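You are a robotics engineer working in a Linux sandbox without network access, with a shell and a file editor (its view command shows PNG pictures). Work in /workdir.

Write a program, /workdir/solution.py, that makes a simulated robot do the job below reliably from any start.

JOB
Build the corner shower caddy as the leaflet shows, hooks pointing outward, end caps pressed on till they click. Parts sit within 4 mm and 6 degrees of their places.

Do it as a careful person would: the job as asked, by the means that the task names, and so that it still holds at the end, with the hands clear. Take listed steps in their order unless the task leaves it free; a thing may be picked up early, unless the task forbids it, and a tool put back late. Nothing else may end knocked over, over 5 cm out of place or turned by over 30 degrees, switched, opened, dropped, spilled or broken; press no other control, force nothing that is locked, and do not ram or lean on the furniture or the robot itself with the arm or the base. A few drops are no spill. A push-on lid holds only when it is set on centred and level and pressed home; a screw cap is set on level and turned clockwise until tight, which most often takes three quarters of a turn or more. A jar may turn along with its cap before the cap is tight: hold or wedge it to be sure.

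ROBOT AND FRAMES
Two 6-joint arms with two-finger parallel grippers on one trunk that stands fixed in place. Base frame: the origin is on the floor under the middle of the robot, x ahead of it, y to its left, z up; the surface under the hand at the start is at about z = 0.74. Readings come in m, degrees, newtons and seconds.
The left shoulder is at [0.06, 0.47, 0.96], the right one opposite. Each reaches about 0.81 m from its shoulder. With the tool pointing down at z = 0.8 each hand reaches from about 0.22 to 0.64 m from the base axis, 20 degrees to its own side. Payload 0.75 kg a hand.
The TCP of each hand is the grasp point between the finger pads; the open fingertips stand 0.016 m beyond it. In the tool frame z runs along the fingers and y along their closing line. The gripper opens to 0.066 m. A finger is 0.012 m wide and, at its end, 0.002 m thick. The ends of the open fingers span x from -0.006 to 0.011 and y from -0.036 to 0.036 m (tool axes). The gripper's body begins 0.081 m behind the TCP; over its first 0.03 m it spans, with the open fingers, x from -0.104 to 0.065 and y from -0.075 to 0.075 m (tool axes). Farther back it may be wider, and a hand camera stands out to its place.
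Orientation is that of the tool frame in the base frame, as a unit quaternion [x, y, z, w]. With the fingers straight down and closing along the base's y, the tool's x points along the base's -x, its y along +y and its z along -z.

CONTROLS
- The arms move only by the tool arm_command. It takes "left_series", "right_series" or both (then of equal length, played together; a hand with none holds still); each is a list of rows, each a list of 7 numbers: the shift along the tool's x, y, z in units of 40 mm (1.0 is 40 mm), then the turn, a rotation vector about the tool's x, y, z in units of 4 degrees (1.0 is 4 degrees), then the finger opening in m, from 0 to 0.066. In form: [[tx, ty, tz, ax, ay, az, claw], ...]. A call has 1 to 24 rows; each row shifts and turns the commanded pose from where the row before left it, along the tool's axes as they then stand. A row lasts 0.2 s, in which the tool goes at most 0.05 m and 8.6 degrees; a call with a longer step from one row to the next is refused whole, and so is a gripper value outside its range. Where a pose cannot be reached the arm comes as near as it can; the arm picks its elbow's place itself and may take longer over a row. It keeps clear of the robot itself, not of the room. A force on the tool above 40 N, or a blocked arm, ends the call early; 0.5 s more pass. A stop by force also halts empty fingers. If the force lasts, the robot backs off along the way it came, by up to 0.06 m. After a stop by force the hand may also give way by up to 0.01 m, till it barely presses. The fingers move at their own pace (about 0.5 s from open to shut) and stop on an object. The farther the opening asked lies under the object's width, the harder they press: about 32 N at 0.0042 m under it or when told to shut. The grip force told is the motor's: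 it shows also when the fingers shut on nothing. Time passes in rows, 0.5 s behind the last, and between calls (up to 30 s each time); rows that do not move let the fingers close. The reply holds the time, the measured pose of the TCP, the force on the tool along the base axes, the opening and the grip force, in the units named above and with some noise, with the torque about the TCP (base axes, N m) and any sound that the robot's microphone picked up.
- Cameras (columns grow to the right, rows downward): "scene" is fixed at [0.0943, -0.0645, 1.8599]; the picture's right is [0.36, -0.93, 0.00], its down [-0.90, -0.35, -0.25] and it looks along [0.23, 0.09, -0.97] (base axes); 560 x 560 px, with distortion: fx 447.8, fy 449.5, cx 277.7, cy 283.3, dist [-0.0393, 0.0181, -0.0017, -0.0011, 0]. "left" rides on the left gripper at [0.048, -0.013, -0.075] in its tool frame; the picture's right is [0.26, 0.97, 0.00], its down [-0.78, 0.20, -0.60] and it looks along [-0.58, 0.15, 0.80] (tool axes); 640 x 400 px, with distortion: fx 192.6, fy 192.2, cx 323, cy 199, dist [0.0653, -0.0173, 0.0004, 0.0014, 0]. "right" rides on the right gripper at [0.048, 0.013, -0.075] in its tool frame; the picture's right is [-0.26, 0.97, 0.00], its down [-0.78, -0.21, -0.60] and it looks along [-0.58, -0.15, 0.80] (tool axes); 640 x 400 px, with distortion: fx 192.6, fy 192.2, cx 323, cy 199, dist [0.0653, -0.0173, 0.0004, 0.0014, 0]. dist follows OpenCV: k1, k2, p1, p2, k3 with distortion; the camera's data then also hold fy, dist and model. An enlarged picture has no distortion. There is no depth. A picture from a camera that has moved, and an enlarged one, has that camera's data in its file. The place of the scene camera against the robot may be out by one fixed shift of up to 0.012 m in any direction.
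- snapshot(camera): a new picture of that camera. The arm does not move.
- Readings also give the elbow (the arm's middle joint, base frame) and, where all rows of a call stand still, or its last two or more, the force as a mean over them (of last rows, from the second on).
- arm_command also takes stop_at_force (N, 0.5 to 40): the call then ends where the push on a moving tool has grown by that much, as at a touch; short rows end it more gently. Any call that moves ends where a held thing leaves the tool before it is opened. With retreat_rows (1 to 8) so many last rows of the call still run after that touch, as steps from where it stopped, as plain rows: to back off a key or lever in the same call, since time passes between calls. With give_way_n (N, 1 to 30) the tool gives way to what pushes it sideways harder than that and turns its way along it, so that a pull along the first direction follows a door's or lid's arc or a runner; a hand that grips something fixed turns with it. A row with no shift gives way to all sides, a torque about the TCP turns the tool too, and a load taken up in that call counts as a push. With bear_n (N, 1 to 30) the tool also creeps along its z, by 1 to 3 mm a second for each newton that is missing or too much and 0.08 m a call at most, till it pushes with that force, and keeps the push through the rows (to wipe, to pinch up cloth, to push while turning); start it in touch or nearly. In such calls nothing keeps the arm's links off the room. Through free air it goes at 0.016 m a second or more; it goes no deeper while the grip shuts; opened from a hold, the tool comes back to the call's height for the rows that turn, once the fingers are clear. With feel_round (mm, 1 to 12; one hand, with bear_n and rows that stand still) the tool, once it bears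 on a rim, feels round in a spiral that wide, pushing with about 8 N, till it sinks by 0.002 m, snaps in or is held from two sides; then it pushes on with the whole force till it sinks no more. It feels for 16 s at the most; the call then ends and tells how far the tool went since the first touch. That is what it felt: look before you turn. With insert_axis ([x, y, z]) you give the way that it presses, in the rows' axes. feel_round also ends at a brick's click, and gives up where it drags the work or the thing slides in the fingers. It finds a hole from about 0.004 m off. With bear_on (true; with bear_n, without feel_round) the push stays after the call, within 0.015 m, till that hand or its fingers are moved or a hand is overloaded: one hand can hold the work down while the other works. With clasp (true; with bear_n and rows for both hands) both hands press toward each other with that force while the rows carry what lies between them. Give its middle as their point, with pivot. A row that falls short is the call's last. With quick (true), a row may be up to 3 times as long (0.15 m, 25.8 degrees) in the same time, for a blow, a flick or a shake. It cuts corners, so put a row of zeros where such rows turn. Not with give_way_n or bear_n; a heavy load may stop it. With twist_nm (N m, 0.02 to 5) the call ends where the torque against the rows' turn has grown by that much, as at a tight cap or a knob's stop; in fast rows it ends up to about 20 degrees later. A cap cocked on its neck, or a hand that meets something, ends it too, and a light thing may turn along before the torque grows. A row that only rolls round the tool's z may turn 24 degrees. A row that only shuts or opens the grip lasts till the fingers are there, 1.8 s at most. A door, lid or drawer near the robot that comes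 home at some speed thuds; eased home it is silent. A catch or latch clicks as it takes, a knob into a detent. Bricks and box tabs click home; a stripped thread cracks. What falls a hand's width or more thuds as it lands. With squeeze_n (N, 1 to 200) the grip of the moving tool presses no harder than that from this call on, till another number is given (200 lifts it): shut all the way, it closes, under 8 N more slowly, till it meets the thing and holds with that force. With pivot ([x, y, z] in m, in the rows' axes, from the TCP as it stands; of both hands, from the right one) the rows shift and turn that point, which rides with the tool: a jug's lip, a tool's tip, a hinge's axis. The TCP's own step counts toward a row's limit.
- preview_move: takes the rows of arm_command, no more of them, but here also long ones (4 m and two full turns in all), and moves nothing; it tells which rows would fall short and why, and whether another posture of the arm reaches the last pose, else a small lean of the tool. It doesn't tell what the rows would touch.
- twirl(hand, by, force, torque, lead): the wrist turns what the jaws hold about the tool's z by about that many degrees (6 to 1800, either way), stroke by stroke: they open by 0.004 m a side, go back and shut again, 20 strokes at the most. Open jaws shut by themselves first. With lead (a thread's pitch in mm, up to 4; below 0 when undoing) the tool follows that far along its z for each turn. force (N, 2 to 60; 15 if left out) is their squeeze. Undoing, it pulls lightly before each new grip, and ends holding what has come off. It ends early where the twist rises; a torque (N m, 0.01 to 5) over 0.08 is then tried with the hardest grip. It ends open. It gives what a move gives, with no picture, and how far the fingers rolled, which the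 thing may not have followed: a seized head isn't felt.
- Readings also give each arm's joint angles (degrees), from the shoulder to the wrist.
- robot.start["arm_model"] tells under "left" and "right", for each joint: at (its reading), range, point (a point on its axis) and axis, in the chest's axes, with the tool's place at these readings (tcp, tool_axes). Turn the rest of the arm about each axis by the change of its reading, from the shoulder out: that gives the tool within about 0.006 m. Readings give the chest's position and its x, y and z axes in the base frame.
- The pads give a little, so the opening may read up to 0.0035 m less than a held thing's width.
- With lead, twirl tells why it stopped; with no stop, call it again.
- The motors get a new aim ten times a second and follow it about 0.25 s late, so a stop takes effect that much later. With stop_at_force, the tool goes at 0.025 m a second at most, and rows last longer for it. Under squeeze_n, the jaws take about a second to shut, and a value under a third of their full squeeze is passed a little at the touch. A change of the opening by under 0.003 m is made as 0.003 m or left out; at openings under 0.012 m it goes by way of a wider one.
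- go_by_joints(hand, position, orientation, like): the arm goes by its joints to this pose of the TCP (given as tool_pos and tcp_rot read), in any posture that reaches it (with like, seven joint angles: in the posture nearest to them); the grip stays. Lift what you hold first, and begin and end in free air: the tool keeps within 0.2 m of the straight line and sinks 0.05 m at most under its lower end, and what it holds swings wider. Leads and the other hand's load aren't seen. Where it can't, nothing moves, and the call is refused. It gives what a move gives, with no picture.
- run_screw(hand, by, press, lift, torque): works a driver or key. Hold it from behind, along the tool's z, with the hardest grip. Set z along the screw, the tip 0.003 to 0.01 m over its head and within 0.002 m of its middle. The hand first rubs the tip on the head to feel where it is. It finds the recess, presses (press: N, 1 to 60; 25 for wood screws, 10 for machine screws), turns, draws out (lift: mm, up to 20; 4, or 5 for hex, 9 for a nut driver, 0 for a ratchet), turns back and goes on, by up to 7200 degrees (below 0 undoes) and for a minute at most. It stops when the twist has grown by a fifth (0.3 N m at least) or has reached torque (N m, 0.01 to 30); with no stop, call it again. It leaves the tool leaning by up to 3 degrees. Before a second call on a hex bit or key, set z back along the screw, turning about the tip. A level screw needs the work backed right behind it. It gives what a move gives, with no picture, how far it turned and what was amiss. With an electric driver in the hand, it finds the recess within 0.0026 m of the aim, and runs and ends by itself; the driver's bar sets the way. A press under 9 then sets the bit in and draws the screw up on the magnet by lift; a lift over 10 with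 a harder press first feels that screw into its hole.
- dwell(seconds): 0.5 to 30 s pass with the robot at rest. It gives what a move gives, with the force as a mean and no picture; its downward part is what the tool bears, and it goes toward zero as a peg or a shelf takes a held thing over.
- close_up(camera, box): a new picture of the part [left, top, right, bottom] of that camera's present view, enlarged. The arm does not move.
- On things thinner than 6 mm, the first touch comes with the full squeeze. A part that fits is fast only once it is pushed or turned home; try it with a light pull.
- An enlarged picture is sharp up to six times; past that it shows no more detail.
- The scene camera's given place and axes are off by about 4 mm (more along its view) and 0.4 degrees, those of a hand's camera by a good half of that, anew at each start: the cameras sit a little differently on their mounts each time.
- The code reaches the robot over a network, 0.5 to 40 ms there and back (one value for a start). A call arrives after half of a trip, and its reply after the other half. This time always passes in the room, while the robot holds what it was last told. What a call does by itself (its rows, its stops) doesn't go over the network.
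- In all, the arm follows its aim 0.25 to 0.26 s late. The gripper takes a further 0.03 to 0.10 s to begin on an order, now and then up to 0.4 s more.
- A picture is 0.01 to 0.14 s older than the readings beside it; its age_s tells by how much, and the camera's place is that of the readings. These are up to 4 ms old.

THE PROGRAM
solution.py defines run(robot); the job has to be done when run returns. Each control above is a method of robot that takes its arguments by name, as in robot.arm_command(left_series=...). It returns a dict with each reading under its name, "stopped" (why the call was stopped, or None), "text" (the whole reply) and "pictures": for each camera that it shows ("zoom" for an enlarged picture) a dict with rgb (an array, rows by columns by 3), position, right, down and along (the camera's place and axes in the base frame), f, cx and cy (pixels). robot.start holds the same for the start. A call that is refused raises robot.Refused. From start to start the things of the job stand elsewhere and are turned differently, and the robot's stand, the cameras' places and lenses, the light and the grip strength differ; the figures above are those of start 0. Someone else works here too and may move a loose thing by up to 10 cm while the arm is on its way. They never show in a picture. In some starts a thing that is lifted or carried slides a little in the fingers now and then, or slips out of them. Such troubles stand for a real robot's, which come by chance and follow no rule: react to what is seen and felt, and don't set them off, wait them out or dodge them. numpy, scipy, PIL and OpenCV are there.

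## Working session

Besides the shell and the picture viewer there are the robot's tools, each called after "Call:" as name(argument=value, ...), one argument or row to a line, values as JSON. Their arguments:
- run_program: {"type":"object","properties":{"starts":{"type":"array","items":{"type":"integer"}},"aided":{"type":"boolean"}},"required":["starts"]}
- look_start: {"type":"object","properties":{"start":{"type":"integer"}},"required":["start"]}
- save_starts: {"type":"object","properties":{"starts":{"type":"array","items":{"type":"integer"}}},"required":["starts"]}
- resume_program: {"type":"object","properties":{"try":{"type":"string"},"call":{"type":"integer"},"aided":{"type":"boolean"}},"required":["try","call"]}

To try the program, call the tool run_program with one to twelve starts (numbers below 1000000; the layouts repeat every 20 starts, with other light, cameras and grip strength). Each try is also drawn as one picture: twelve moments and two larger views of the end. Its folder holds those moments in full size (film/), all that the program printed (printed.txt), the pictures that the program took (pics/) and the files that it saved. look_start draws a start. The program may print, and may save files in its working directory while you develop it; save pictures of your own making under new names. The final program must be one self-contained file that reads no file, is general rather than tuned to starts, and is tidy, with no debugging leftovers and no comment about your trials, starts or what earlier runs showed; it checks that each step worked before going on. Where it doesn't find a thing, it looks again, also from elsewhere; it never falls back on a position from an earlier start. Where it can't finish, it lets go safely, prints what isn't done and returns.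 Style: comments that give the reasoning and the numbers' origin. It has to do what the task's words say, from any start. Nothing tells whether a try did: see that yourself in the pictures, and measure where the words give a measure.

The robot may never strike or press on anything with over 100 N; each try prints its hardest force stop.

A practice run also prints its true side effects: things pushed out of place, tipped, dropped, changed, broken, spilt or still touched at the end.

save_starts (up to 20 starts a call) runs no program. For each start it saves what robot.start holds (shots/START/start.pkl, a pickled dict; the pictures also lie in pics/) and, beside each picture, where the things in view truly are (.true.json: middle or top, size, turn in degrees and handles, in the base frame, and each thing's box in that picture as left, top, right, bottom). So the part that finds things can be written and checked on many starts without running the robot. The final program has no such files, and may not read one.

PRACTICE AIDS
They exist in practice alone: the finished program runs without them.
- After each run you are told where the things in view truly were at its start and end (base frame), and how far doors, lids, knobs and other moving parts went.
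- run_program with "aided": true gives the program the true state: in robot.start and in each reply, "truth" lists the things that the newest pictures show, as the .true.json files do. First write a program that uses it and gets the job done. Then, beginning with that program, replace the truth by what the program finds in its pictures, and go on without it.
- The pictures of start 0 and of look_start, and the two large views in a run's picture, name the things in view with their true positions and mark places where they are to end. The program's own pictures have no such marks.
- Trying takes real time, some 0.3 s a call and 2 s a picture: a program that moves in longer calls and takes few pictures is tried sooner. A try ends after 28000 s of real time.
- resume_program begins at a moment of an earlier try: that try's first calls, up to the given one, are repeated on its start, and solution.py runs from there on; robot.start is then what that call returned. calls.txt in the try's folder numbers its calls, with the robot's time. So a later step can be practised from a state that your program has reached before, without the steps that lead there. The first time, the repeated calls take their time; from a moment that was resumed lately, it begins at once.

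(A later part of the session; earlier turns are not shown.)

```bash
cd /workdir && sed -n 1,330p dev/s6_task.py
```

```text
# ---------------------------------------------------------------------------
# Handling: ways to hold each part, and picking it up and setting it down
# ---------------------------------------------------------------------------

# A held part may slide and swivel along the pads, but hardly across them.
IN_GRIP = np.array([2.5 * MM, 0.6 * MM, 2.5 * MM, 2 * DEG, 5 * DEG, 2 * DEG])


class Hold:
    """A way to hold a part: the tool's pose on it, how wide it is there, and how far to open on the way."""

    def __init__(self, pinch, width, opening, cost):
        self.tool, self.width, self.opening, self.cost = pinch @ inv(PINCH), width, opening, cost
        self.text = ((pinch[:3, 3] / MM).round(), round(180 - tilt_of(pinch)), width)  #D


def pinch_at(x, y, tips, heading, tilt):
    """The fingers close level, over (x, y) of a part, and their tips come down to the given height on it.
    A tilt gives reach and lets the camera see under the part."""
    return aimed(np.array([x, y, tips + 6 * np.cos(tilt * DEG) + 7 * abs(np.sin(tilt * DEG))]) * MM, heading, tilt)


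def holds(thing):
    """Tilts of 50 degrees and more serve to stand a thing up that has fallen on its side."""
    name, found = thing.name, []

    def add(x, y, tips, heading, width, opening, best_tilt, cost=0.0, tilts=range(0, 61, 10)):
        found.extend(Hold(pinch_at(x, y, tips, heading, tilt), width, opening, cost + ((tilt - best_tilt) / 20) ** 2)
                     for tilt in tilts)

    if name in ("base", "hook shelf", "soap shelf"):
        # By a straight wall, 80 mm from the corner, where that passes nearest to the tray's centre
        # of mass. A base that stands far off can also be taken nearer to its front.
        for side in (1, -1):
            wall = shift(0, TRAY_CORNER) @ turn("z", 45 * side) @ shift(-side * TRAY_WALL / 2)
            for along in (80, 125) if name == "base" else (80,):
                x, y, _ = apply(wall, [0, -along * MM, 0]) / MM
                tips = TRAY_FLOOR + 2 + (BASE_FEET if name == "base" else 0)
                add(x, y, tips, 90 + 45 * side, TRAY_WALL, 18, 20, (along - 80) / 15)
    elif name.endswith("leg"):
        add(0, 0, thing.height - SPIGOT - 32, 0, 20, 36, 30, tilts=range(10, 71, 10))
    elif name == "end cap":
        add(0, 0, 14, 0, 22, 36, 25)
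    elif name == "hook":
        # By the upper part of its head, well clear of the post on which it stands.
        add(0, -5, 3.5, 90, 14, 28, 10, tilts=range(-30, 61, 10))
        for side in (1, -1):
            add(0, -5, 3.5, 90 - 90 * side, 22, 36, 10, tilts=range(0, 41, 10))
            add(-2 * side, -5, 1.5, 90 - 90 * side, 22, 36, 10, tilts=(45, 50, 60))
        # Once it has fallen: by its head from any side, or end to end so as to roll it over.
        for tilt in range(0, 360, 15) if thing.fallen else ():
            found.append(Hold(shift(0, -5, 6) @ aimed((0, 0, 0), 90, tilt) @ shift(z=-2), 14, 28, 7))
            found.extend(Hold(shift(x, -13.5, -10.7) @ turn("x", 90) @ turn("y", tilt), 45.5, 60, 8) for x in (-5, 5))
    elif name == "brush pot":
        add(0, 0, 45, 0, 51, WIDE_OPEN, 25)
    elif name == "drain grid":
        # By the ends of a fin. The farther off the middle, the more room is left beside the pot.
        for fin in (4.7, 14.2, 23.6):
            add(-fin, 0, 15, 0, 46, 58, 25, fin / 10)
    elif name == "soap":
        for back in (0, 8, 16):
            add(-back, 0, 3.5, 0, 40, 54, 25, back / 10)
    else:
        add(0, 0, 9, 0, 56, WIDE_OPEN, 20)
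    return found


def pushes(thing):
    """Ways to press on a cap, its round top between the fingertips, or on a shelf beside its highest post."""
    if thing.name == "end cap":
        return [Hold(pinch_at(-9 * np.sin(tilt * DEG), 0, thing.height - 1 - tilt / 10, 0, tilt), 3, 8, (tilt / 10) ** 2)
                for tilt in range(0, 41, 5)]
    post = np.array(max(POSTS, key=lambda post: thing.T[2, :2] @ post))
    return [Hold(pinch_at(*(post - 30 * unit(post)), TRAY_FLOOR + 2, heading, tilt), 0, 0, (tilt / 20) ** 2)
            for heading in range(0, 360, 30) for tilt in range(0, 41, 10)]


def overlap(thing, T):
    """How far (mm) the fingertips of a tool at T reach down beside a thing."""
    return max(0.0, apply(thing.T, thing.cloud)[:, 2].max() - apply(T, finger_cloud(0))[:, 2].min()) / MM


class Place:
    """Where one of some like things belongs: on what fills another place, or else on the table.
    The thing enters its seat by depth (mm), and is let go by drop (mm) above it."""

    def __init__(self, things, on, local, depth=0.0, drop=0.0):
        self.things, self.on, self.local, self.depth, self.drop = things, on, local, depth, drop
        self.thing, self.done = None, False

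    @property
    def T(self):
        return self.on.thing.T @ self.local if self.on else self.local


class Handler:
    def __init__(self, bench):
        self.bench = bench
        self.setbacks = 0  # mishaps since the job last got on

    @staticmethod
    def effort(arm, T, opening, obstacles):
        """How awkward it is to come down on T: tight, near a joint's limit, or bearing on the soft forearm roll."""
        # A plan keeps a little in hand, since a thing never sits in the fingers quite as planned.
        spare = 3 if arm.held else 0
        ease = arm.ease(T) + spare
        if ease < 1 or arm.ease(lifted(T, 45)) + spare < -5 or abs(T[2, 1]) > 0.45:
            return np.inf
        gap = min(min(room(obstacles, apply(lifted(T, up), finger_cloud(opening))),
                      room(obstacles, apply(lifted(T, up), HAND_CLOUD)) - 3) for up in (0, 25, 55, 90))
        q = arm.joints_for(T)
        return np.inf if gap + spare / 3 < 1.8 else 12 / gap + 15 / (ease + 3) + (q[3] / 90) ** 2 + (q[5] / 120) ** 2

    def best_turn(self, arm, thing, T, tool, opening, obstacles):
        return min(((self.effort(arm, T @ turned @ tool, opening, obstacles), turned) for turned in thing.likenesses),
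                   key=lambda option: option[0])

    def choose(self, thing, start, goal, arms, options=None):
        """The best arm, hold and turn for taking a thing from one pose to another, if there is any.
        After mishaps, chance has a say, so that the same thing is not tried over and over."""
        obstacles, own = self.bench.obstacles(without=thing), cKDTree(thing.cloud)
        least, best = np.inf, None
        for hold in sorted(options or holds(thing), key=lambda hold: hold.cost):
            if own.query(apply(hold.tool, HAND_CLOUD))[0].min() < 7 * MM:
                continue
            for arm in arms:
                cost, turned = self.best_turn(arm, thing, start, hold.tool, hold.opening, obstacles)
                cost += hold.cost + 2 * max(0, self.setbacks - 1) * self.bench.estimate.random.random()
                if cost < least:
                    cost += self.best_turn(arm, thing, goal, hold.tool, hold.width + 5, obstacles)[0]
                if cost < least:
                    least, best = cost, (arm, hold, turned)
        best and dev.note(' choose', thing.name, least, best and (best[0].side, best[1].text))  #D
        return best

    def stand_by(self, arm, point):
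        """Keep out of the other hand's way, looking at its work from the side."""
        heading = arm.bearing(point) - 27 * np.sign(arm.shoulder[1])
        T = aimed(point + 0.02 * UP, heading, 48) @ shift(-10, 0, -300)
        if length(T[:3, 3] - arm.hand.T[:3, 3]) > 0.04:
            self.bench.travel(arm, T, opening=0)

    def approach(self, thing, arm, hold, turned):
        """Look closely at a thing from just above it, and bring the open fingers to it. Returns their goal."""
        bench, was = self.bench, thing.T
        T = was @ turned @ hold.tool
        bench.travel(arm, lifted(T, overlap(thing, T) + 22), hold.opening)
        for doubt in (spread(1.5, 0.2, 0.2, 1.5), spread(5, 2, 3, 4)):
            thing.loosen(doubt)
            views = bench.inspect(thing, [arm])
            dev.look(bench, views, thing, 'pick')  #D
            if bench.agreement(views, [thing]) > (0.56 if thing in bench.trays else 0.62):
                break
        else:
            moved_with_holder = thing.parent in bench.holders and bench.agreement(views, bench.group(thing.parent)) < 0.4
            bench.lose(thing.parent if moved_with_holder else thing)
        if not thing.known or length(thing.T[:3, 3] - was[:3, 3]) > 0.02:
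            raise Mishap(f"the {thing.name} is not where it was")
        T = thing.T @ turned @ hold.tool
        arm.settle(lifted(T, overlap(thing, T) + 6), PINCH[:3, 3], 1.2)
        for height in np.linspace(overlap(thing, T) + 6, 0, 2 + int(overlap(thing, T) / 16))[1:]:
            arm.slide(lifted(T, height))
            if arm.miss(T, PINCH[:3, 3])[2] > height + 4.5:
                raise Mishap(f"the fingers met something on their way to the {thing.name}")
        return T

    def pick(self, thing, arm, hold, turned):
        T = self.approach(thing, arm, hold, turned)
        dev.note('  at grasp', arm.miss(T, PINCH[:3, 3]))  #D
        arm.set_fingers(0)
        dev.note('  width', arm.width, hold.width, arm.miss(T, PINCH[:3, 3]), arm.reply[arm.side + '_gripper_force'])  #D
        if not max(1.0, hold.width - 5) < arm.width < hold.width + 0.8:
            arm.set_fingers(hold.opening)
            raise Mishap(f"the fingers missed the {thing.name}")
        # The pads centre the thing and turn it square to them; along them it stays as it was.
        slip = to_vector(inv(arm.hand.T @ PINCH) @ T @ PINCH) * [1, 0, 1, 0, 1, 0]
        arm.grip.put(arm.hand, arm.hand.T @ PINCH @ from_vector(slip), IN_GRIP)
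        thing.put(arm.grip, arm.grip.T @ inv(turned @ hold.tool @ PINCH), np.zeros(6))
        arm.held = thing

    def let_go(self, arm, on=None):
        """Open as wide as there is room, and draw the fingers up clear of the thing."""
        thing, arm.held = arm.held, None
        thing.put(on, thing.T, spread(2, 2, 2, 3))
        arm.relax()
        obstacles = self.bench.obstacles(without=thing)
        spare = [more for more in (10, 13, 16) if room(obstacles, apply(arm.hand.T, finger_cloud(arm.width + more))) > 2]
        arm.set_fingers(arm.width + max(spare, default=7))
        arm.slide(lifted(arm.hand.T, overlap(thing, arm.hand.T) + 20))

    @staticmethod
    def lower(arm, T, point, start, end):
        """Lower a point of the tool between two heights over its place at T, till something bears it.
        The joints give, so a few millimetres of lag are a few newtons. Returns the height reached."""
        height = reached = start
        while height > end:
            entered = height < start - 5
            step = min(5.5 if entered else 3, height - end)
            arm.follow([arm.joints_for(lifted(T, height - share * step)) for share in (0.7, 1)])
            height -= step
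            reached = arm.miss(T, point)[2]
            dev.note('    lower', height, arm.miss(T, point), arm.reply[arm.side + '_wrist_force'])  #D
            if reached - height > (4 if entered else 2.8):
                break
        return reached

    def coax(self, arm, T, place):
        """Let a hook down into its socket. The shelf tips under a third of a newton there, far less than
        the arm can feel. So the wrist goes round in small circles, which find the hole and keep the pin
        from binding, and the shelf is watched. Returns whether the hook went in."""
        bench, hook, shelf = self.bench, arm.held, place.on.thing
        angles = np.linspace(0, 4 * np.pi, 13)
        circles = np.pad(np.c_[np.cos(angles), np.sin(angles)], ((0, 1), (3, 1)))
        height, sag = HOOK_PIN + 2, 1.5  # circling also frees the arm's own joints, and lets it sink
        for goal in (10, 5, 1, 0):
            for radius in (0.25, 0.5):  # degrees: 1 and 2 mm at the fingertips
                heights = np.interp(np.arange(len(circles)), [0, 9], [height, goal + sag])
                arm.follow([arm.joints_for(lifted(T, up)) for up in heights] + radius * circles)
                height = heights[-1]
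                shelf.loosen(spread(0.3, 1.5, 2.5, 0.3))
                arm.grip.loosen(IN_GRIP / 3)
                views = bench.inspect(shelf, bench.arms, others=[hook])
                sag = np.clip(height - arm.miss(T, arm.load_point)[2], 0, 5)
                dev.look(bench, views, shelf, 'coax')  #D
                dev.note('    coax', goal, radius, arm.miss(T, arm.load_point), tilt_of(shelf.T), deviation(hook, hook.T, place.T))  #D
                if np.all(deviation(hook, hook.T, place.T)[:2] < [2, 1.2]):
                    return True
                if tilt_of(shelf.T) < 1.3 and bench.agreement(views, [shelf]) > 0.6:
                    break
            else:
                return False
        return deviation(hook, hook.T, place.T)[1] < 3

    def insert(self, arm, T, place):
        if arm.held in self.bench.hooks and place.on:
            return self.coax(arm, T, place)
        # A cap stops 2 mm short, on its catch.
        return self.lower(arm, T, arm.load_point, place.depth + 3, place.drop or -2) < place.drop + 3.5

    def deliver(self, arm, place):
        """Carry the held thing over its place, line it up by eye and lower it into its seat."""
        bench, thing = self.bench, arm.held
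        cost, turned = self.best_turn(arm, thing, lifted(place.T, place.drop), inv(thing.T) @ arm.hand.T,
                                      arm.width + 4, bench.obstacles())
        if cost == np.inf:
            raise Mishap(f"the {thing.name} lies awkwardly in the fingers")
        # A hook hangs down farther than its pin, and has to be lined up before it passes the socket.
        hanging = max(place.depth, (place.T[2, 3] - apply(place.T, thing.cloud)[:, 2].min()) / MM)
        bench.travel(arm, arm.tool_for(lifted(place.T @ turned, hanging + 20)))
        arm.grip.loosen(IN_GRIP)
        caddy, height, blind = bench.group(bench.base) if place.on else [], hanging + 3, 0
        for attempt in range(8):
            seat = apply(place.T, thing.cloud[thing.cloud[:, 2] < 0.01])
            views = bench.inspect(thing, bench.arms if caddy else [arm], seat, caddy)
            dev.look(bench, views, thing, 'hover')  #D
            if caddy and min(bench.agreement(views, [thing]), bench.agreement(views, caddy)) < 0.5:
                # Either the thing has slid in the fingers, or the caddy has been pushed.
                blind += 1
                if blind > 2:
                    break
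                arm.grip.loosen(2.5 * blind * IN_GRIP)
                bench.base.loosen(blind * spread(4, 0, 0, 2))
                continue
            over = lifted(place.T @ turned, height)
            off = deviation(thing, thing.T, over)
            dev.note('  hover', off, 'grip', to_vector(inv(PINCH) @ arm.grip.anchor @ arm.grip.offset) / spread(1, 1, 1, 1), 'width', arm.width)  #D
            if np.any(off > [0.9, 2, 1, 0.7]):
                arm.settle(arm.tool_for(over), arm.load_point, 0.8 if caddy else 3, fresh=not attempt)
            height = place.depth + 3
            if not caddy or np.all(off < [2, 3, 2, 1.5]):
                if self.insert(arm, arm.tool_for(place.T @ turned), place):
                    return
                arm.settle(arm.tool_for(over), arm.load_point, fresh=False)
            arm.grip.loosen(IN_GRIP / 2)
        raise Mishap(f"the {thing.name} does not go in")

    def press(self, arm, forces):
        """Push straight down, harder and harder, till a snap is heard. Each joint is aimed as far
        beyond its place as it will give under that force; what still strays sideways is taken back."""
        start, stray = arm.hand.T, np.zeros(3)
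        give = arm.jacobian(arm.q)[:3].T @ (start[:3, :3].T @ -UP) / STIFFNESS / DEG
        for force in forces:
            if arm.snaps or length(arm.miss(start, PINCH[:3, 3])) > 8:
                break
            try:
                arm.follow([arm.joints_for(shift(*-stray) @ start) + force * give] * 2)
            except Mishap:
                break  # the robot's own force limit; the fingers have to open before the hand rises
            stray[:2] += 0.7 * arm.miss(start, PINCH[:3, 3])[:2]
            dev.note('    press', force, arm.miss(start, PINCH[:3, 3]), arm.reply[arm.side + '_wrist_force'])  #D


# ---------------------------------------------------------------------------
# The job, in the order of the leaflet
# ---------------------------------------------------------------------------

class Fitter(Handler):
    def __init__(self, bench):
        super().__init__(bench)
        self.site = Place([bench.base], None, None)
        long_legs = [Place(bench.long_legs, self.site, shift(*post, PAD_TOP), PEG_TOP - PAD_TOP) for post in POSTS]
        hook_shelf = Place([bench.hook_shelf], self.site, shift(z=PAD_TOP + LONG_LEG), SPIGOT)
        short_legs = [Place(bench.short_legs, leg, shift(z=LONG_LEG + BUSH_TOP), SPIGOT - BUSH_TOP) for leg in long_legs]
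        soap_shelf = Place([bench.soap_shelf], self.site, lifted(hook_shelf.local, BUSH_TOP + SHORT_LEG), SPIGOT)
        soap_pan = Place([bench.soap_pan], soap_shelf, shift(0, SOAP_SEAT_Y, TRAY_FLOOR), 6)
        # The fingers do not fit between the grid and its pan, so they stop at the pan's rim.
        grid = Place([bench.grid], soap_pan, shift(z=PAN_FLOOR), 18, drop=6)
        self.places = [
            Place([bench.drip_pan], self.site, shift(0, DRIP_SEAT_Y, BASE_FEET + TRAY_FLOOR), 6),
            *long_legs,
            hook_shelf,
            *(Place(bench.hooks, hook_shelf, socket, HOOK_PIN) for socket in SOCKETS),
            *short_legs,
            soap_shelf,
            *(Place(bench.caps, leg, shift(z=SHORT_LEG + BUSH_TOP), SPIGOT - BUSH_TOP) for leg in short_legs),
            soap_pan,
            Place([bench.pot], soap_shelf, shift(0, POT_SEAT_Y, TRAY_FLOOR), 6),
            grid,
            Place([bench.soap], grid, shift(z=GRID_HEIGHT), 1)]

    def choose_site(self):
        """Where to build: midway between the arms and as near as the table and the large things allow."""
        bench, base = self.bench, self.bench.base
        front = min(apply(thing.T, thing.cloud)[:, 0].min() for thing in bench.things)
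        staying = [*bench.holders, bench.hook_shelf, bench.soap_shelf]
        obstacles = cKDTree(np.concatenate([apply(thing.T, thing.cloud) for thing in staying]))

        def cost(T):
```

```bash
cd /workdir && sed -n 330,620p dev/s6_task.py; cat build.py; cat dev/patch_drops.py; ls dev
```

```text
        def cost(T):
            gaps = [obstacles.query(apply(between(base.T, T, k / 4), base.cloud[::8]), distance_upper_bound=0.04)[0].min()
                    for k in range(1, 5)]
            return T[0, 3] + 1.3 * abs(T[1, 3]) + 10 * (max(0, 0.032 - gaps[-1]) + max(0, 0.02 - min(gaps)))

        nearest = max(0.39, front + 0.09)
        self.site.local = min((pose((nearest + x, y, TABLE_Z)) @ turn("z", -90) for x in np.arange(0, 0.07, 0.01)
                               for y in np.arange(-0.06, 0.061, 0.01)), key=cost)
        dev.note('site', self.site.T[:3, 3] * 1000, cost(self.site.T))  #D

    def in_the_way(self):
        """The cells in which the middle of a small part would hinder the base, or be hard to get at later."""
        base = self.bench.base
        there = apply(self.site.T, base.cloud)
        return footprint(there, 100) | footprint(np.r_[there, apply(base.T, base.cloud)], 60)

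    def spots(self, thing, arm, rest):
        """Poses on the free table for a thing that rests this way, the handiest for this arm first."""
        table = cv2.morphologyEx(self.bench.table.astype(np.uint8), cv2.MORPH_CLOSE, np.ones((5, 5)))
        taken = cv2.erode(table, np.ones((7, 7)), borderValue=0) == 0  # 12 mm from the edge
        for other in self.bench.standing():
            if other is not thing:
                taken |= footprint(apply(other.T, other.cloud), 8 + other.height / 4)
        found, forbidden = [], self.in_the_way()
        for yaw in range(0, 360 if tilt_of(rest) > 1 else thing.period or 1, 30):
            # The fingers need 20 mm on each long side.
            shape = stencil(apply(turn("z", yaw) @ rest, np.r_[thing.cloud + [0, 0.02, 0], thing.cloud - [0, 0.02, 0]]))
            free = (cv2.dilate(taken.astype(np.uint8), shape) == 0) & ~forbidden
            for point in PLAN[::2, ::2][free[::2, ::2]]:
                # At half reach and askew to the arm, a thing can be taken with the hand at any tilt.
                cost = (length(point - thing.T[:3, 3]) + 2 * abs(length((point - arm.shoulder)[:2]) - 0.4)
                        + abs(abs(wrap(yaw - arm.bearing(point), 180)) - 55) / 400)
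                found.append((cost, point, yaw))
        chosen = []
        for _, point, yaw in sorted(found, key=lambda spot: spot[0]):
            if len(chosen) < 10 and all(length(point - p) > 0.04 or abs(yaw - y) > 50 for p, y in chosen):
                chosen.append((point, yaw))
        return [pose(point) @ turn("z", yaw) @ rest for point, yaw in chosen]

    def set_down(self, arm, T):
        thing = arm.held
        self.deliver(arm, Place([thing], None, T, 1))
        self.let_go(arm)
        thing.put(None, T, spread(3, 0.2, 0.1, 4))

    def put_aside(self, thing, goal):
        """Move a thing to a free spot from which it can later be taken to its goal.
        If it has toppled and no single move will do, turn it over on any other side."""
        bench, rests = self.bench, thing.rests()
        dev.note('ASIDE', thing.name)  #D
        aims = [(rest, goal) for rest in rests]
        aims += [(rest, None) for rest in bench.estimate.random.permutation(rests) if rest[2, :3] @ thing.T[2, :3] < 0.9]
        for rest, then in aims if tilt_of(thing.T) > 30 else aims[:1]:
            for arm in sorted(bench.arms, key=lambda arm: length(arm.shoulder - thing.T[:3, 3])):
                for T in self.spots(thing, arm, rest):
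                    plan = self.choose(thing, thing.T, T, [arm])
                    if plan and (then is None or self.choose(thing, T, then, bench.arms)):
                        dev.note('  spot', T[:3, 3], yaw_of(T), T[2, :3], then is None)  #D
                        bench.retire(bench.other(arm))
                        self.pick(thing, *plan)
                        return self.set_down(arm, T)
        raise Mishap(f"there is no way to take the {thing.name} where it has to go")

    def unload(self, arm):
        """Set down what the hand holds, wherever and however that can be done."""
        thing, obstacles = arm.held, self.bench.obstacles()
        self.bench.retire(self.bench.other(arm))
        for rest in thing.rests():
            for T in self.spots(thing, arm, rest):
                if self.best_turn(arm, thing, T, inv(thing.T) @ arm.hand.T, arm.width + 4, obstacles)[0] < np.inf:
                    return self.set_down(arm, T)
        raise Mishap(f"there is no room to set the {thing.name} down")

    def draw_base(self):
        """The arms cannot work on the base where it stands. It is too heavy to lift by its rim, so the
        small parts are cleared away and it is slid along the table, as far as one hold allows."""
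        bench, base = self.bench, self.bench.base
        for thing in (bench.pot, bench.soap, bench.grid, bench.soap_pan, bench.drip_pan):
            if (self.in_the_way() & footprint(thing.T[None, :3, 3], 0)).any():
                return self.put_aside(thing, None)
        dev.note('BASE')  #D
        for share in (1, 0.7, 0.4):
            goal = between(base.T, self.site.T, share)
            plan = self.choose(base, base.T, goal, bench.arms)
            if plan:
                break
        else:
            raise Mishap("there is no way to hold the base")
        arm = plan[0]
        self.stand_by(bench.other(arm), self.site.T[:3, 3])
        self.pick(base, *plan)
        T = arm.tool_for(goal)
        T[2, 3] = arm.hand.T[2, 3]
        arm.slide(T, 10)
        for _ in range(2):
            arm.follow(np.linspace(arm.wish, arm.wish + 0.8 * (arm.joints_for(T) - arm.q), 4)[1:])
        self.let_go(arm)
        base.put(None, flat(base.T), spread(6, 0.2, 0.1, 4))
        self.check_base()
        dev.note('  CHECK base', deviation(base, base.T, self.site.T))  #D

    def check_base(self):
        """See where the base has got to, with all that stands on it. Returns the views."""
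        bench, base = self.bench, self.bench.base
        caddy = bench.group(base)
        views = bench.inspect(base, bench.arms, np.concatenate([apply(thing.T, thing.cloud) for thing in caddy]), caddy)
        dev.look(bench, views, base, 'check')  #D
        if max(bench.agreement(views, caddy), bench.agreement(views, [base])) < 0.5:
            if len(caddy) == 1:
                bench.lose(base)
            raise Mishap("the base is not where it should be")
        if np.all(deviation(base, base.T, self.site.T) < [15, 3, 3, 6]):
            self.site.thing, self.site.done = base, True
        return views

    def fit(self, place):
        """Fetch a thing for this place, and set it in."""
        bench = self.bench
        dev.note('FIT', place.things[0].name)  #D
        arm = next((arm for arm in bench.arms if arm.held), None)
        if not arm:
            loose = [thing for thing in place.things if all(thing is not other.thing for other in self.places)]
            thing = min(loose, key=lambda thing: (not thing.fallen, length(thing.T[:3, 3] - place.T[:3, 3])))
            plan = self.choose(thing, thing.T, lifted(place.T, place.drop), bench.arms)
            if not plan:
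                self.setbacks += 1
                return self.put_aside(thing, lifted(place.T, place.drop))
            arm = plan[0]
            if self.from_the_middle()[0] is not arm:
                self.stand_by(bench.other(arm), place.T[:3, 3])
            self.pick(thing, *plan)
            arm.slide(lifted(arm.hand.T, 25), 6)
        thing, arm.snaps = arm.held, 0
        self.stand_by(bench.other(arm), place.T[:3, 3])
        self.deliver(arm, place)
        if thing in bench.caps:
            self.press(arm, range(6, 23, 4))  # at more than that, the pads slide down the cap
        place.thing, place.done = thing, arm.snaps > 0 or thing not in bench.caps
        self.let_go(arm, place.on.thing)
        if thing in bench.hooks:
            self.check(place.on)
        self.check(place)

    def press_home(self, place):
        """Press from above on a cap that has not yet clicked, or on a shelf that has cocked on its posts."""
        bench, thing = self.bench, place.thing
        dev.note('PRESS HOME', thing.name)  #D
        plan = self.choose(thing, thing.T, thing.T, bench.arms, pushes(thing))
        if not plan:
            raise Mishap(f"there is no way to press on the {thing.name}")
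        arm, hold, _ = plan
        self.stand_by(bench.other(arm), place.T[:3, 3])
        arm.snaps = 0
        self.approach(thing, *plan)
        if thing in bench.caps:
            self.press(arm, range(8, 41, 4))
        else:
            T = place.T @ hold.tool
            self.lower(arm, T, PINCH[:3, 3], arm.miss(T, PINCH[:3, 3])[2], -5)
        arm.relax()
        arm.slide(lifted(arm.hand.T, overlap(thing, arm.hand.T) + 20))
        self.check(place)
        place.done = arm.snaps > 0 or thing not in bench.caps
        if not place.done:
            raise Mishap("an end cap does not click")

    def check(self, place):
        """See that a thing sits right. Hooks lean by 4 degrees of themselves."""
        bench, thing = self.bench, place.thing
        seated = min((place.T @ turned for turned in thing.likenesses), key=lambda T: abs(yaw_of(inv(T) @ thing.T)))
        bench.base.loosen(spread(1, 0, 0, 0.5))
        for doubt in (spread(1, 2, 1.5, 2), spread(4, 8, 6, 6)):
            thing.put(place.on.thing, seated, doubt)
            views = bench.inspect(thing, bench.arms, others=bench.group(bench.base))
            dev.look(bench, views, thing, 'check')  #D
            if bench.agreement(views, [thing]) > 0.58:
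                break
        else:
            bench.lose(thing)
        off = deviation(thing, thing.T, place.T)
        dev.note('  CHECK', thing.name, off)  #D
        if not thing.known or np.any(off > [3, 3, 2 if thing in bench.trays else 5.3, 5]):
            # A shelf that has only cocked is first pressed home. All else is fitted afresh.
            if not (place.done and thing.known and thing in bench.trays and off[0] < 8):
                place.thing = None
            place.done = False
            raise Mishap(f"the {thing.name} does not sit right")

    def from_the_middle(self):
        """Both arms, the one nearer to the caddy first."""
        return sorted(self.bench.arms, key=lambda arm: length(arm.hand.T[:2, 3] - self.bench.base.T[:2, 3]))

    def review(self):
        """Look the caddy over from both sides, and look closer at what seems to have left its place."""
        bench = self.bench
        dev.note('REVIEW')  #D
        for arm in self.from_the_middle():
            self.stand_by(arm, np.mean([thing.T[:3, 3] for thing in bench.group(bench.base)], 0) + 0.03 * UP)
        bench.base.loosen(spread(3, 0, 0, 1.5) * (1 + self.setbacks) ** 1.5)
        views = self.check_base()
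        # The shelves come first, as they carry or hide most of the rest.
        for place in sorted(self.places, key=lambda place: place.thing not in bench.trays):
            if place.done and place.thing.rides_on(bench.base) and place.on.done:
                share, count = bench.support(views, [place.thing])
                dev.note('   review', place.thing.name, share, count)  #D
                if count[0] > 30 and share[0] < 0.5:
                    self.check(place)

    def recover(self):
        """After a mishap: back off, see what the hands still hold, and find what has gone astray."""
        bench = self.bench
        for arm in bench.arms:
            if arm.held and arm.width < EMPTY:
                bench.lose(arm.held)
                arm.held = None
            elif arm.held is bench.base:
                self.let_go(arm)
                bench.lose(bench.base)
            if arm.hand.T[2, 3] < 1.05:
                arm.slide(lifted(arm.hand.T, 30))
            # A thing that is due gets a second go as it is held, before it is gripped afresh.
            if arm.held and not (self.site.thing and arm.held in self.due().things and self.setbacks % 3):
                self.unload(arm)
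        bench.seek()
        if self.site.thing and not any(arm.held for arm in bench.arms):
            self.review()

    def due(self):
        return next((place for place in self.places if not place.done), None)

    def step(self):
        """Do the next thing that is to be done. Returns whether that was the last."""
        place = self.due()
        dev.snap(self.bench, 'step', self)  #D
        if self.site.local is None:
            self.bench.survey()
            self.choose_site()
        elif not self.site.thing:
            self.draw_base()
        elif not place:
            self.review()
        elif place.thing:
            self.press_home(place)
        else:
            self.fit(place)
        return not place

    def build(self):
        """Work on till the job is done, or till eight mishaps in a row have not let it get on."""
        upset, most = False, 0
        while self.setbacks < 8:
            try:
                if upset:
                    self.recover()
                    upset = False
                if self.step():
                    return
            except Mishap as mishap:
                print("Mishap:", mishap)
                dev.note('MISHAP', mishap)  #D
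                self.setbacks += 2 if upset and self.bench.missing() else 1
                upset = True
                dev.snap(self.bench, 'mishap', self)  #D
            done = sum(place.done for place in [self.site, *self.places])
            if done > most:
                most, self.setbacks = done, 0

    def leave(self):
        """Set down whatever is still held, take the hands clear, and say how things stand."""
        for arm in sorted(self.bench.arms, key=lambda arm: not arm.held):
            try:
                if arm.held and arm.width > EMPTY:
                    self.let_go(arm) if arm.held is self.bench.base else self.unload(arm)
                arm.held = None
                self.bench.retire(arm)
            except Mishap as mishap:
                print("Mishap:", mishap)
        undone = [place.things[0].name for place in self.places if not place.done]
        print("Not done: " + ", ".join(undone) if undone else "The caddy is built.")


def run(robot):
    fitter = Fitter(Bench(robot))
    fitter.build()
    fitter.leave()
import sys;sys.path.insert(0,'/workdir/dev')
import harness
text=harness.source()
if sys.argv[1:]==['final']:
    text=''.join(l for l in text.splitlines(True) if not l.rstrip().endswith('#D'))
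    assert 'dev.' not in text
    compile(text,'solution.py','exec');open('/workdir/solution.py','w').write(text)
else:
    compile(text,'x','exec');open('/workdir/dev/frozen.py','w').write(text);open('/workdir/solution.py','w').write(open('/workdir/dev/wrapper.py').read())
def run(robot):
    b=Bench(robot);f=Fitter(b);b.survey();f.choose_site();rng=np.random.default_rng(START)
    for thing in (b.long_legs[START%3],b.hooks[START%2],b.caps[START%3],b.short_legs[START%3],b.pot,b.grid,b.hooks[1-START%2],b.caps[(START+1)%3]):
        try:
            plan=f.choose(thing,thing.T,thing.T,b.arms);arm=plan[0];b.retire(b.other(arm));home=thing.T
            f.pick(thing,*plan);h=rng.uniform(18,45);o=rng.normal(0,2.5,2)
            arm.slide(shift(*o)@lifted(arm.hand.T,h),6);arm.held=None;b.lose(thing);arm.set_fingers(arm.width+(30 if thing in b.legs else 6));arm.slide(lifted(arm.hand.T,60))
            a,view=b.glance(np.r_[home[:2,3],TABLE_Z])
            near=b.close_up(a,home[None,:3,3]*[1,1,0]+[0,0,.75],105)
            T=[t for t in robot.snapshot(camera=a.side)['truth'] if thing.name.split()[-1] in t['name'] and (t.get('tilt') or 0)>4]
            dev.note('DROP',thing.name,round(h),o,home[:3,3],[(np.array(t['centre'])-home[:3,3],t.get('tilt')) for t in T])
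            dev.snap(b,'drop',([view,near],thing,home));dev.show([near],[],b,'drop '+thing.name)
        except Mishap as e:
            dev.note('MISHAP',e);arm.held=None;arm.set_fingers(50);arm.slide(lifted(arm.hand.T,60))
P.json
__pycache__
ba.py
cal.py
ex.py
frozen.py
harness.py
hookfit.py
hyper.py
kin_tmp.py
kinfit.py
lay.py
old_vision.py
oldfix.py
patch_drops.py
plot.py
pshapes.py
rect.py
resume.txt
s1_geom.py
s2_parts.py
s3_vision.py
s4_arm.py
s5_world.py
s6_task.py
seq.py
slips.py
t_arm.py
t_arm2.py
tcal.py
tdrop.py
tlook.py
why.py
wrapper.py
```

```bash
cd /workdir && python3 - <<'E'
import re
p='dev/s5_world.py';s=open(p).read()
old=s[s.index("    def rests(self):"):s.index("def deviation(")]
new='''    def rests(self):
        """The ways it can stand or lie, upright first: on a face of its hull from which any lean lifts its middle."""
        middle, found = self.cloud.mean(0), []
        hull = ConvexHull(np.concatenate([solid.vertices for solid in self.solids]) - middle)
        leans = np.array([(turn("z", angle) @ turn("x", 15))[:3, 2] for angle in range(0, 360, 30)])
        for *down, depth in sorted(hull.equations, key=lambda plane: (plane[2] > -0.999, -plane[3])):
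            if any(apply(turned, down) @ rest[2, :3] < -0.8 for rest in found for turned in self.likenesses):
                continue
            R = Rotation.align_vectors([-UP], [down])[0].as_matrix()
            steady = (hull.points @ R.T @ leans.T).min(0).max() < depth + 0.1 * MM
            twin = self.name == "soap" and down[2] > 0.5  # it is the same both ways up
            if steady and not twin and (depth > -0.04 or not found):
                found.append(pose(-depth * UP - R @ middle, R))
        return found


'''
s=s.replace(old,new)
s=s.replace("points = points[(size > 0.35) & (size < 2.2) & self.well_seen(view, points)]","points = points[(size > 0.35) & (size < 2.2) & (depth > 0.15) & self.well_seen(view, points)]")
s=s.replace('''            self.travel(arm, T)

    def glance''','''            self.travel(arm, T, may_ask=False)

    def glance''')
s=s.replace('''    def travel(self, arm, T, opening=None):
        """Rise, swing over at the least height that clears everything, and come down to T."""''','''    def travel(self, arm, T, opening=None, may_ask=True):
        """Rise, swing over at the least height that clears everything, and come down to T.
        If there is no such way, the other arm is asked to make room."""''')
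s=s.replace('''        if best[0] < 6:
            raise Mishap(f"no free way''','''        if best[0] < 6 and may_ask:
            self.retire(self.other(arm))
            return self.travel(arm, T, opening, may_ask=False)
        if best[0] < 6:
            raise Mishap(f"no free way''')
open(p,'w').write(s)
p='dev/s6_task.py';s=open(p).read()
s=s.replace('''                if arm.held and arm.width > EMPTY:
                    self.let_go(arm) if arm.held is self.bench.base else self.unload(arm)
''','''                if arm.held is self.bench.base:
                    self.let_go(arm)
                elif arm.held and arm.width > EMPTY:
                    self.unload(arm)
''')
open(p,'w').write(s)
E
cat dev/harness.py dev/wrapper.py; python3 build.py; OMP_NUM_THREADS=1 python3 - <<'E'
import sys;sys.path.insert(0,'/workdir/dev')
import harness,numpy as np
np.set_printoptions(precision=2,suppress=True)
ns={};exec(harness.source(),ns)
E=ns['Estimate']()
for n,sol,per in (('hook',ns['hook_solids'](),360),('end cap',ns['cap_solids'](),0),('long leg',ns['leg_solids'](100),0),('short leg',ns['leg_solids'](70),0),('pot',ns['pot_solids'](),0),('soap',ns['soap_solids'](),180),('grid',ns['grid_solids'](),180),('pan',ns['pan_solids'](85,20,(1,1,1)),180),('shelf',ns['hook_shelf_solids'](),360)):
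    t=ns['Thing'](E,n,sol,per);print(n,[(r[2,:3],round(r[2,3]*1000,1)) for r in t.rests()])
E
```

```text
"""Development support: logging, overlays, snapshots, replay."""
import pickle,os,time,json,io,glob,sys
import numpy as np,cv2
np.set_printoptions(precision=2,suppress=True,linewidth=200,legacy='1.25')
PARTS=['s1_geom','s2_parts','s3_vision','s4_arm','s5_world','s6_task']
def source(folder='/workdir/dev'): return ''.join(open(f'{folder}/{p}.py').read() for p in PARTS)
def load(text=None):
    import types
    m=types.ModuleType('caddy');sys.modules['caddy']=m;m.dev=Dev(m)
    text=text or source();name='/tmp/caddy_%d.py'%os.getpid();open(name,'w').write(text);exec(compile(text,name,'exec'),m.__dict__);return m
class Recorder:
    def __init__(s,robot,dev,n=0):
        s.robot=robot;s.dev=dev;s.start=robot.start;s.Refused=robot.Refused;s.n=n;s.f=open('calls.pkl','wb');s.keep('start',{},robot.start);dev.robot=s
    def keep(s,name,kw,r):
        r=dict(r);r['pictures']={k:{a:b for a,b in p.items() if a!='rgb'} for k,p in (r.get('pictures') or {}).items()}
        if r.get('truth'): s.dev.truth=r['truth']
        pickle.dump((s.n,name,kw,r),s.f);s.f.flush()
    def __getattr__(s,name):
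        def call(**kw):
            s.n+=1;t=time.time();r=getattr(s.robot,name)(**kw);s.dev.wait+=time.time()-t;s.keep(name,kw,r)
            odd=[l for l in r['text'].split('\n') if l and not l.startswith(('t:','left_','right_','chest','left joints','right joints')) and name=='arm_command']
            if odd: s.dev.note('  TEXT',odd)
            return r
        return call
def calls(run):
    f=open(run+'/calls.pkl','rb');out=[]
    try:
        while 1: out.append(pickle.load(f))
    except Exception: pass
    files=sorted((f for f in glob.glob(run+'/pics/*.png')),key=lambda f:int(f.split('/')[-1].split('_')[0]))
    for c in out:
        for k,p in c[3]['pictures'].items():
            f=[f for f in files[:3] if f.endswith(k+'.png')]
            if f: p['file']=f[0];files.remove(f[0])
    return out
def with_rgb(run,c):
    r=dict(c[3]);r['pictures']={k:dict(p,rgb=cv2.imread(p['file'])[...,::-1]) for k,p in r['pictures'].items()};return r
class Replay:
    class Refused(Exception): pass
    def __init__(s,run,dev,n=0):
        s.run=run;s.calls=calls(run);s.start=with_rgb(run,s.calls[0]) if s.calls[0][0]==0 else None;s.i=[c[0] for c in s.calls].index(n);s.n=n;dev.robot=s;s.dev=dev
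    def arm_command(s,**kw):
        while s.i+1<len(s.calls) and s.calls[s.i+1][1]=='arm_command': s.i+=1
        s.n=s.calls[s.i][0];return [c for c in s.calls[:s.i+1] if c[1] in('arm_command','start')][-1][3]
    def picture(s,**kw):
        s.i+=1
        while s.calls[s.i][1]=='arm_command': s.i+=1
        s.n=s.calls[s.i][0];r=with_rgb(s.run,s.calls[s.i]);s.dev.truth=r.get('truth') or s.dev.truth;return r
    snapshot=close_up=picture
OFF={'base':(0,-2,13),'hook shelf':(0,-6,10),'soap shelf':(0,-1.5,10),'hook':(0,-14.3,-11),'long leg':(0,0,62),'short leg':(0,0,47),'drip pan':(0,0,11),'soap pan':(0,0,10),'drain grid':(0,0,12.5),'soap':(0,0,10),'brush pot':(0,0,35)}
TRUE={'base':'caddy base','hook':'flannel hook','soap':'rose soap'}
def truth_of(st):
    D={}
    for c in('scene','left','right'):
        for t in json.load(open(f'/workdir/shots/{st%20}/pics/000_{c}.true.json'))['things']: D[tuple(t['centre'])]=t
    return list(D.values())
def sheet(ims,out,cols):
    h=max(i.shape[0] for i in ims);w=max(i.shape[1] for i in ims);W=np.zeros((h*((len(ims)+cols-1)//cols),w*cols,3),'u1')
    for k,i in enumerate(ims): W[h*(k//cols):h*(k//cols)+i.shape[0],w*(k%cols):w*(k%cols)+i.shape[1]]=i
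    cv2.imwrite(out,W[...,::-1],[cv2.IMWRITE_JPEG_QUALITY,92] if out.endswith('jpg') else [])
class Dev:
    def __init__(s,m): s.m=m;s.out='.';s.f=None;s.robot=None;s.t0=time.time();s.truth=None;s.wait=0;s.quiet=False
    def open(s,out):
        s.out=out;os.makedirs(out+'/v',exist_ok=True);s.f=open(out+'/log.txt','w')
    def note(s,*a):
        if not s.quiet: print('%3d %4.0f'%(s.robot.n if s.robot else 0,time.time()-s.t0),*[round(x,2) if isinstance(x,float) else x for x in a],file=s.f,flush=True)
    def draw(s,view,wanted,bench):
        im=np.clip(view.rgb*(125/max(40,np.percentile(view.rgb,80))),0,255).astype('u1')
        L=s.m.Lines(*bench.sights([view],wanted)[0],spacing=5)
        if len(L.points):
            L.measure(5);ok=np.any((np.abs(L.places)<1.2+.00025*view.f/L.points[:,2:])&(L.weights>.25),1)
            for u,o in zip(L.pixels,ok): cv2.circle(im,tuple(int(round(x*8)) for x in u),5,(0,255,0) if o else (255,0,0),-1,cv2.LINE_AA,3)
        return im
    def show(s,views,wanted,bench,tag):
        for k,v in enumerate(views):
            im=s.draw(v,wanted,bench);cv2.putText(im,f'{s.robot.n} {tag}',(4,394),0,.5,(255,255,0));sheet([im],f'{s.out}/v/{s.robot.n:04d}{"abcd"[k]}_{tag.replace(" ","_")}.jpg',1)
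    def look(s,bench,views,thing,tag):
        s.show(views,bench.known(),bench,tag+' '+thing.name);rest=[t for t in bench.known() if t is not thing]
        s.note('  look',tag,thing.name,np.array([bench.agreement([v],[thing]) for v in views]),'rest',np.array([bench.agreement([v],rest) for v in views]));s.compare(bench,[thing])
    def compare(s,bench,things=None):
        m=s.m
        for t in things or bench.known():
            if t.name not in OFF or not s.truth: continue
            c=m.apply(t.T,np.array(OFF[t.name])*1e-3);same=[x for x in s.truth if x['name']==TRUE.get(t.name,t.name)]
            if not same: continue
            x=min(same,key=lambda x:m.length(c-x['centre']))
            s.note('  truth',t.name,(c-x['centre'])*1e3,'yaw',float(m.wrap(m.yaw_of(t.T)-x['yaw'],t.period or 1e-9)),'tilt',float(m.tilt_of(t.T)),x.get('tilt'))
    def snap(s,bench,tag,extra=None):
        m=s.m;solids={id(x):(i,k) for i,t in enumerate(bench.things) for k,x in enumerate(t.solids)}
        class P(pickle.Pickler):
            def persistent_id(p,o):
                if o is bench.robot: return 'robot'
                if isinstance(o,m.View): o.cache.clear()
                if isinstance(o,m.Solid): return solids.get(id(o))
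        with open(f'{s.out}/v/{s.robot.n:04d}_{tag.replace(" ","_")}.pkl','wb') as f: P(f).dump((bench,extra))
    def unsnap(s,path,robot):
        class Fake: start=pickle.load(open('/workdir/shots/0/start.pkl','rb'))
        fresh=s.m.Bench(Fake)
        class U(pickle.Unpickler):
            def persistent_load(u,i): return robot if i=='robot' else fresh.things[i[0]].solids[min(i[1],len(fresh.things[i[0]].solids)-1)]
        bench,extra=U(open(path,'rb')).load()
        for a,b in zip(bench.things,fresh.things):
            for k,v in b.__dict__.items():
                if k not in a.__dict__ or k in('solids','cloud','holds'): setattr(a,k,v)
        return bench,extra
import os,sys
os.environ['OMP_NUM_THREADS']=os.environ['OPENBLAS_NUM_THREADS']='1'
sys.path.insert(0,'/workdir/dev')
import harness
def run(robot):
    import cv2;cv2.setNumThreads(1)
    text=open('/workdir/dev/frozen.py').read();open('source.py','w').write(text)
    m=harness.load(text);m.dev.open('.');m.print=lambda *a:m.dev.note('PRINT',*a) if a[0]!='Mishap:' else 0;m.dev.truth=harness.truth_of(int(os.getcwd().split('start')[-1].split('_')[0]))
    try:
        if robot.start.get('t',1)>0:
            path=open('/workdir/dev/resume.txt').read().strip();n=int(os.path.basename(path)[:4]);R=harness.Recorder(robot,m.dev,n)
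            R.start=harness.pickle.load(open('/workdir/shots/0/start.pkl','rb'))
            bench,fitter=m.dev.unsnap(path,R)
            if os.path.exists('/workdir/dev/hook.py'): exec(open('/workdir/dev/hook.py').read(),dict(m.__dict__,bench=bench,fitter=fitter,m=m))
            elif 'mishap' in path:
                try: fitter.recover()
                except m.Mishap as e: m.dev.note('MISHAP in first recover',e);fitter.recover()
            fitter.build();fitter.leave()
        else:
            m.START=int(os.getcwd().split('start')[-1].split('_')[0])
            if os.path.exists('/workdir/dev/patch.py'): exec(open('/workdir/dev/patch.py').read(),m.__dict__)
            m.run(harness.Recorder(robot,m.dev))
    finally: m.dev.note('END; waited',m.dev.wait)
hook [(array([-1.  ,  0.  ,  0.06]), 6.9), (array([1.  , 0.  , 0.06]), 6.9), (array([ 0.  ,  0.85, -0.53]), 19.2), (array([-0.  , -0.78,  0.63]), 11.9)]
end cap [(array([0., 0., 1.]), 0.0), (array([-0.11, -0.99,  0.04]), 9.9)]
long leg [(array([0., 0., 1.]), 0.0), (array([-0.11, -0.99,  0.  ]), 9.9)]
short leg [(array([0., 0., 1.]), 0.0), (array([-0.11, -0.99,  0.  ]), 9.9)]
pot [(array([0., 0., 1.]), 0.0), (array([-0.08, -1.  ,  0.05]), 22.5), (array([-0.,  0., -1.]), 70.0)]
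soap [(array([0., 0., 1.]), 0.0), (array([-0., -1.,  0.]), 20.0), (array([-1.,  0.,  0.]), 31.0)]
grid [(array([0., 0., 1.]), 0.0), (array([-0.,  0., -1.]), 25.0), (array([-0., -1.,  0.]), 22.9), (array([1., 0., 0.]), 35.0)]
pan [(array([0., 0., 1.]), 0.0), (array([-0.,  0., -1.]), 20.0)]
shelf [(array([0., 0., 1.]), 0.0), (array([-0.,  0., -1.]), 20.0)]
```

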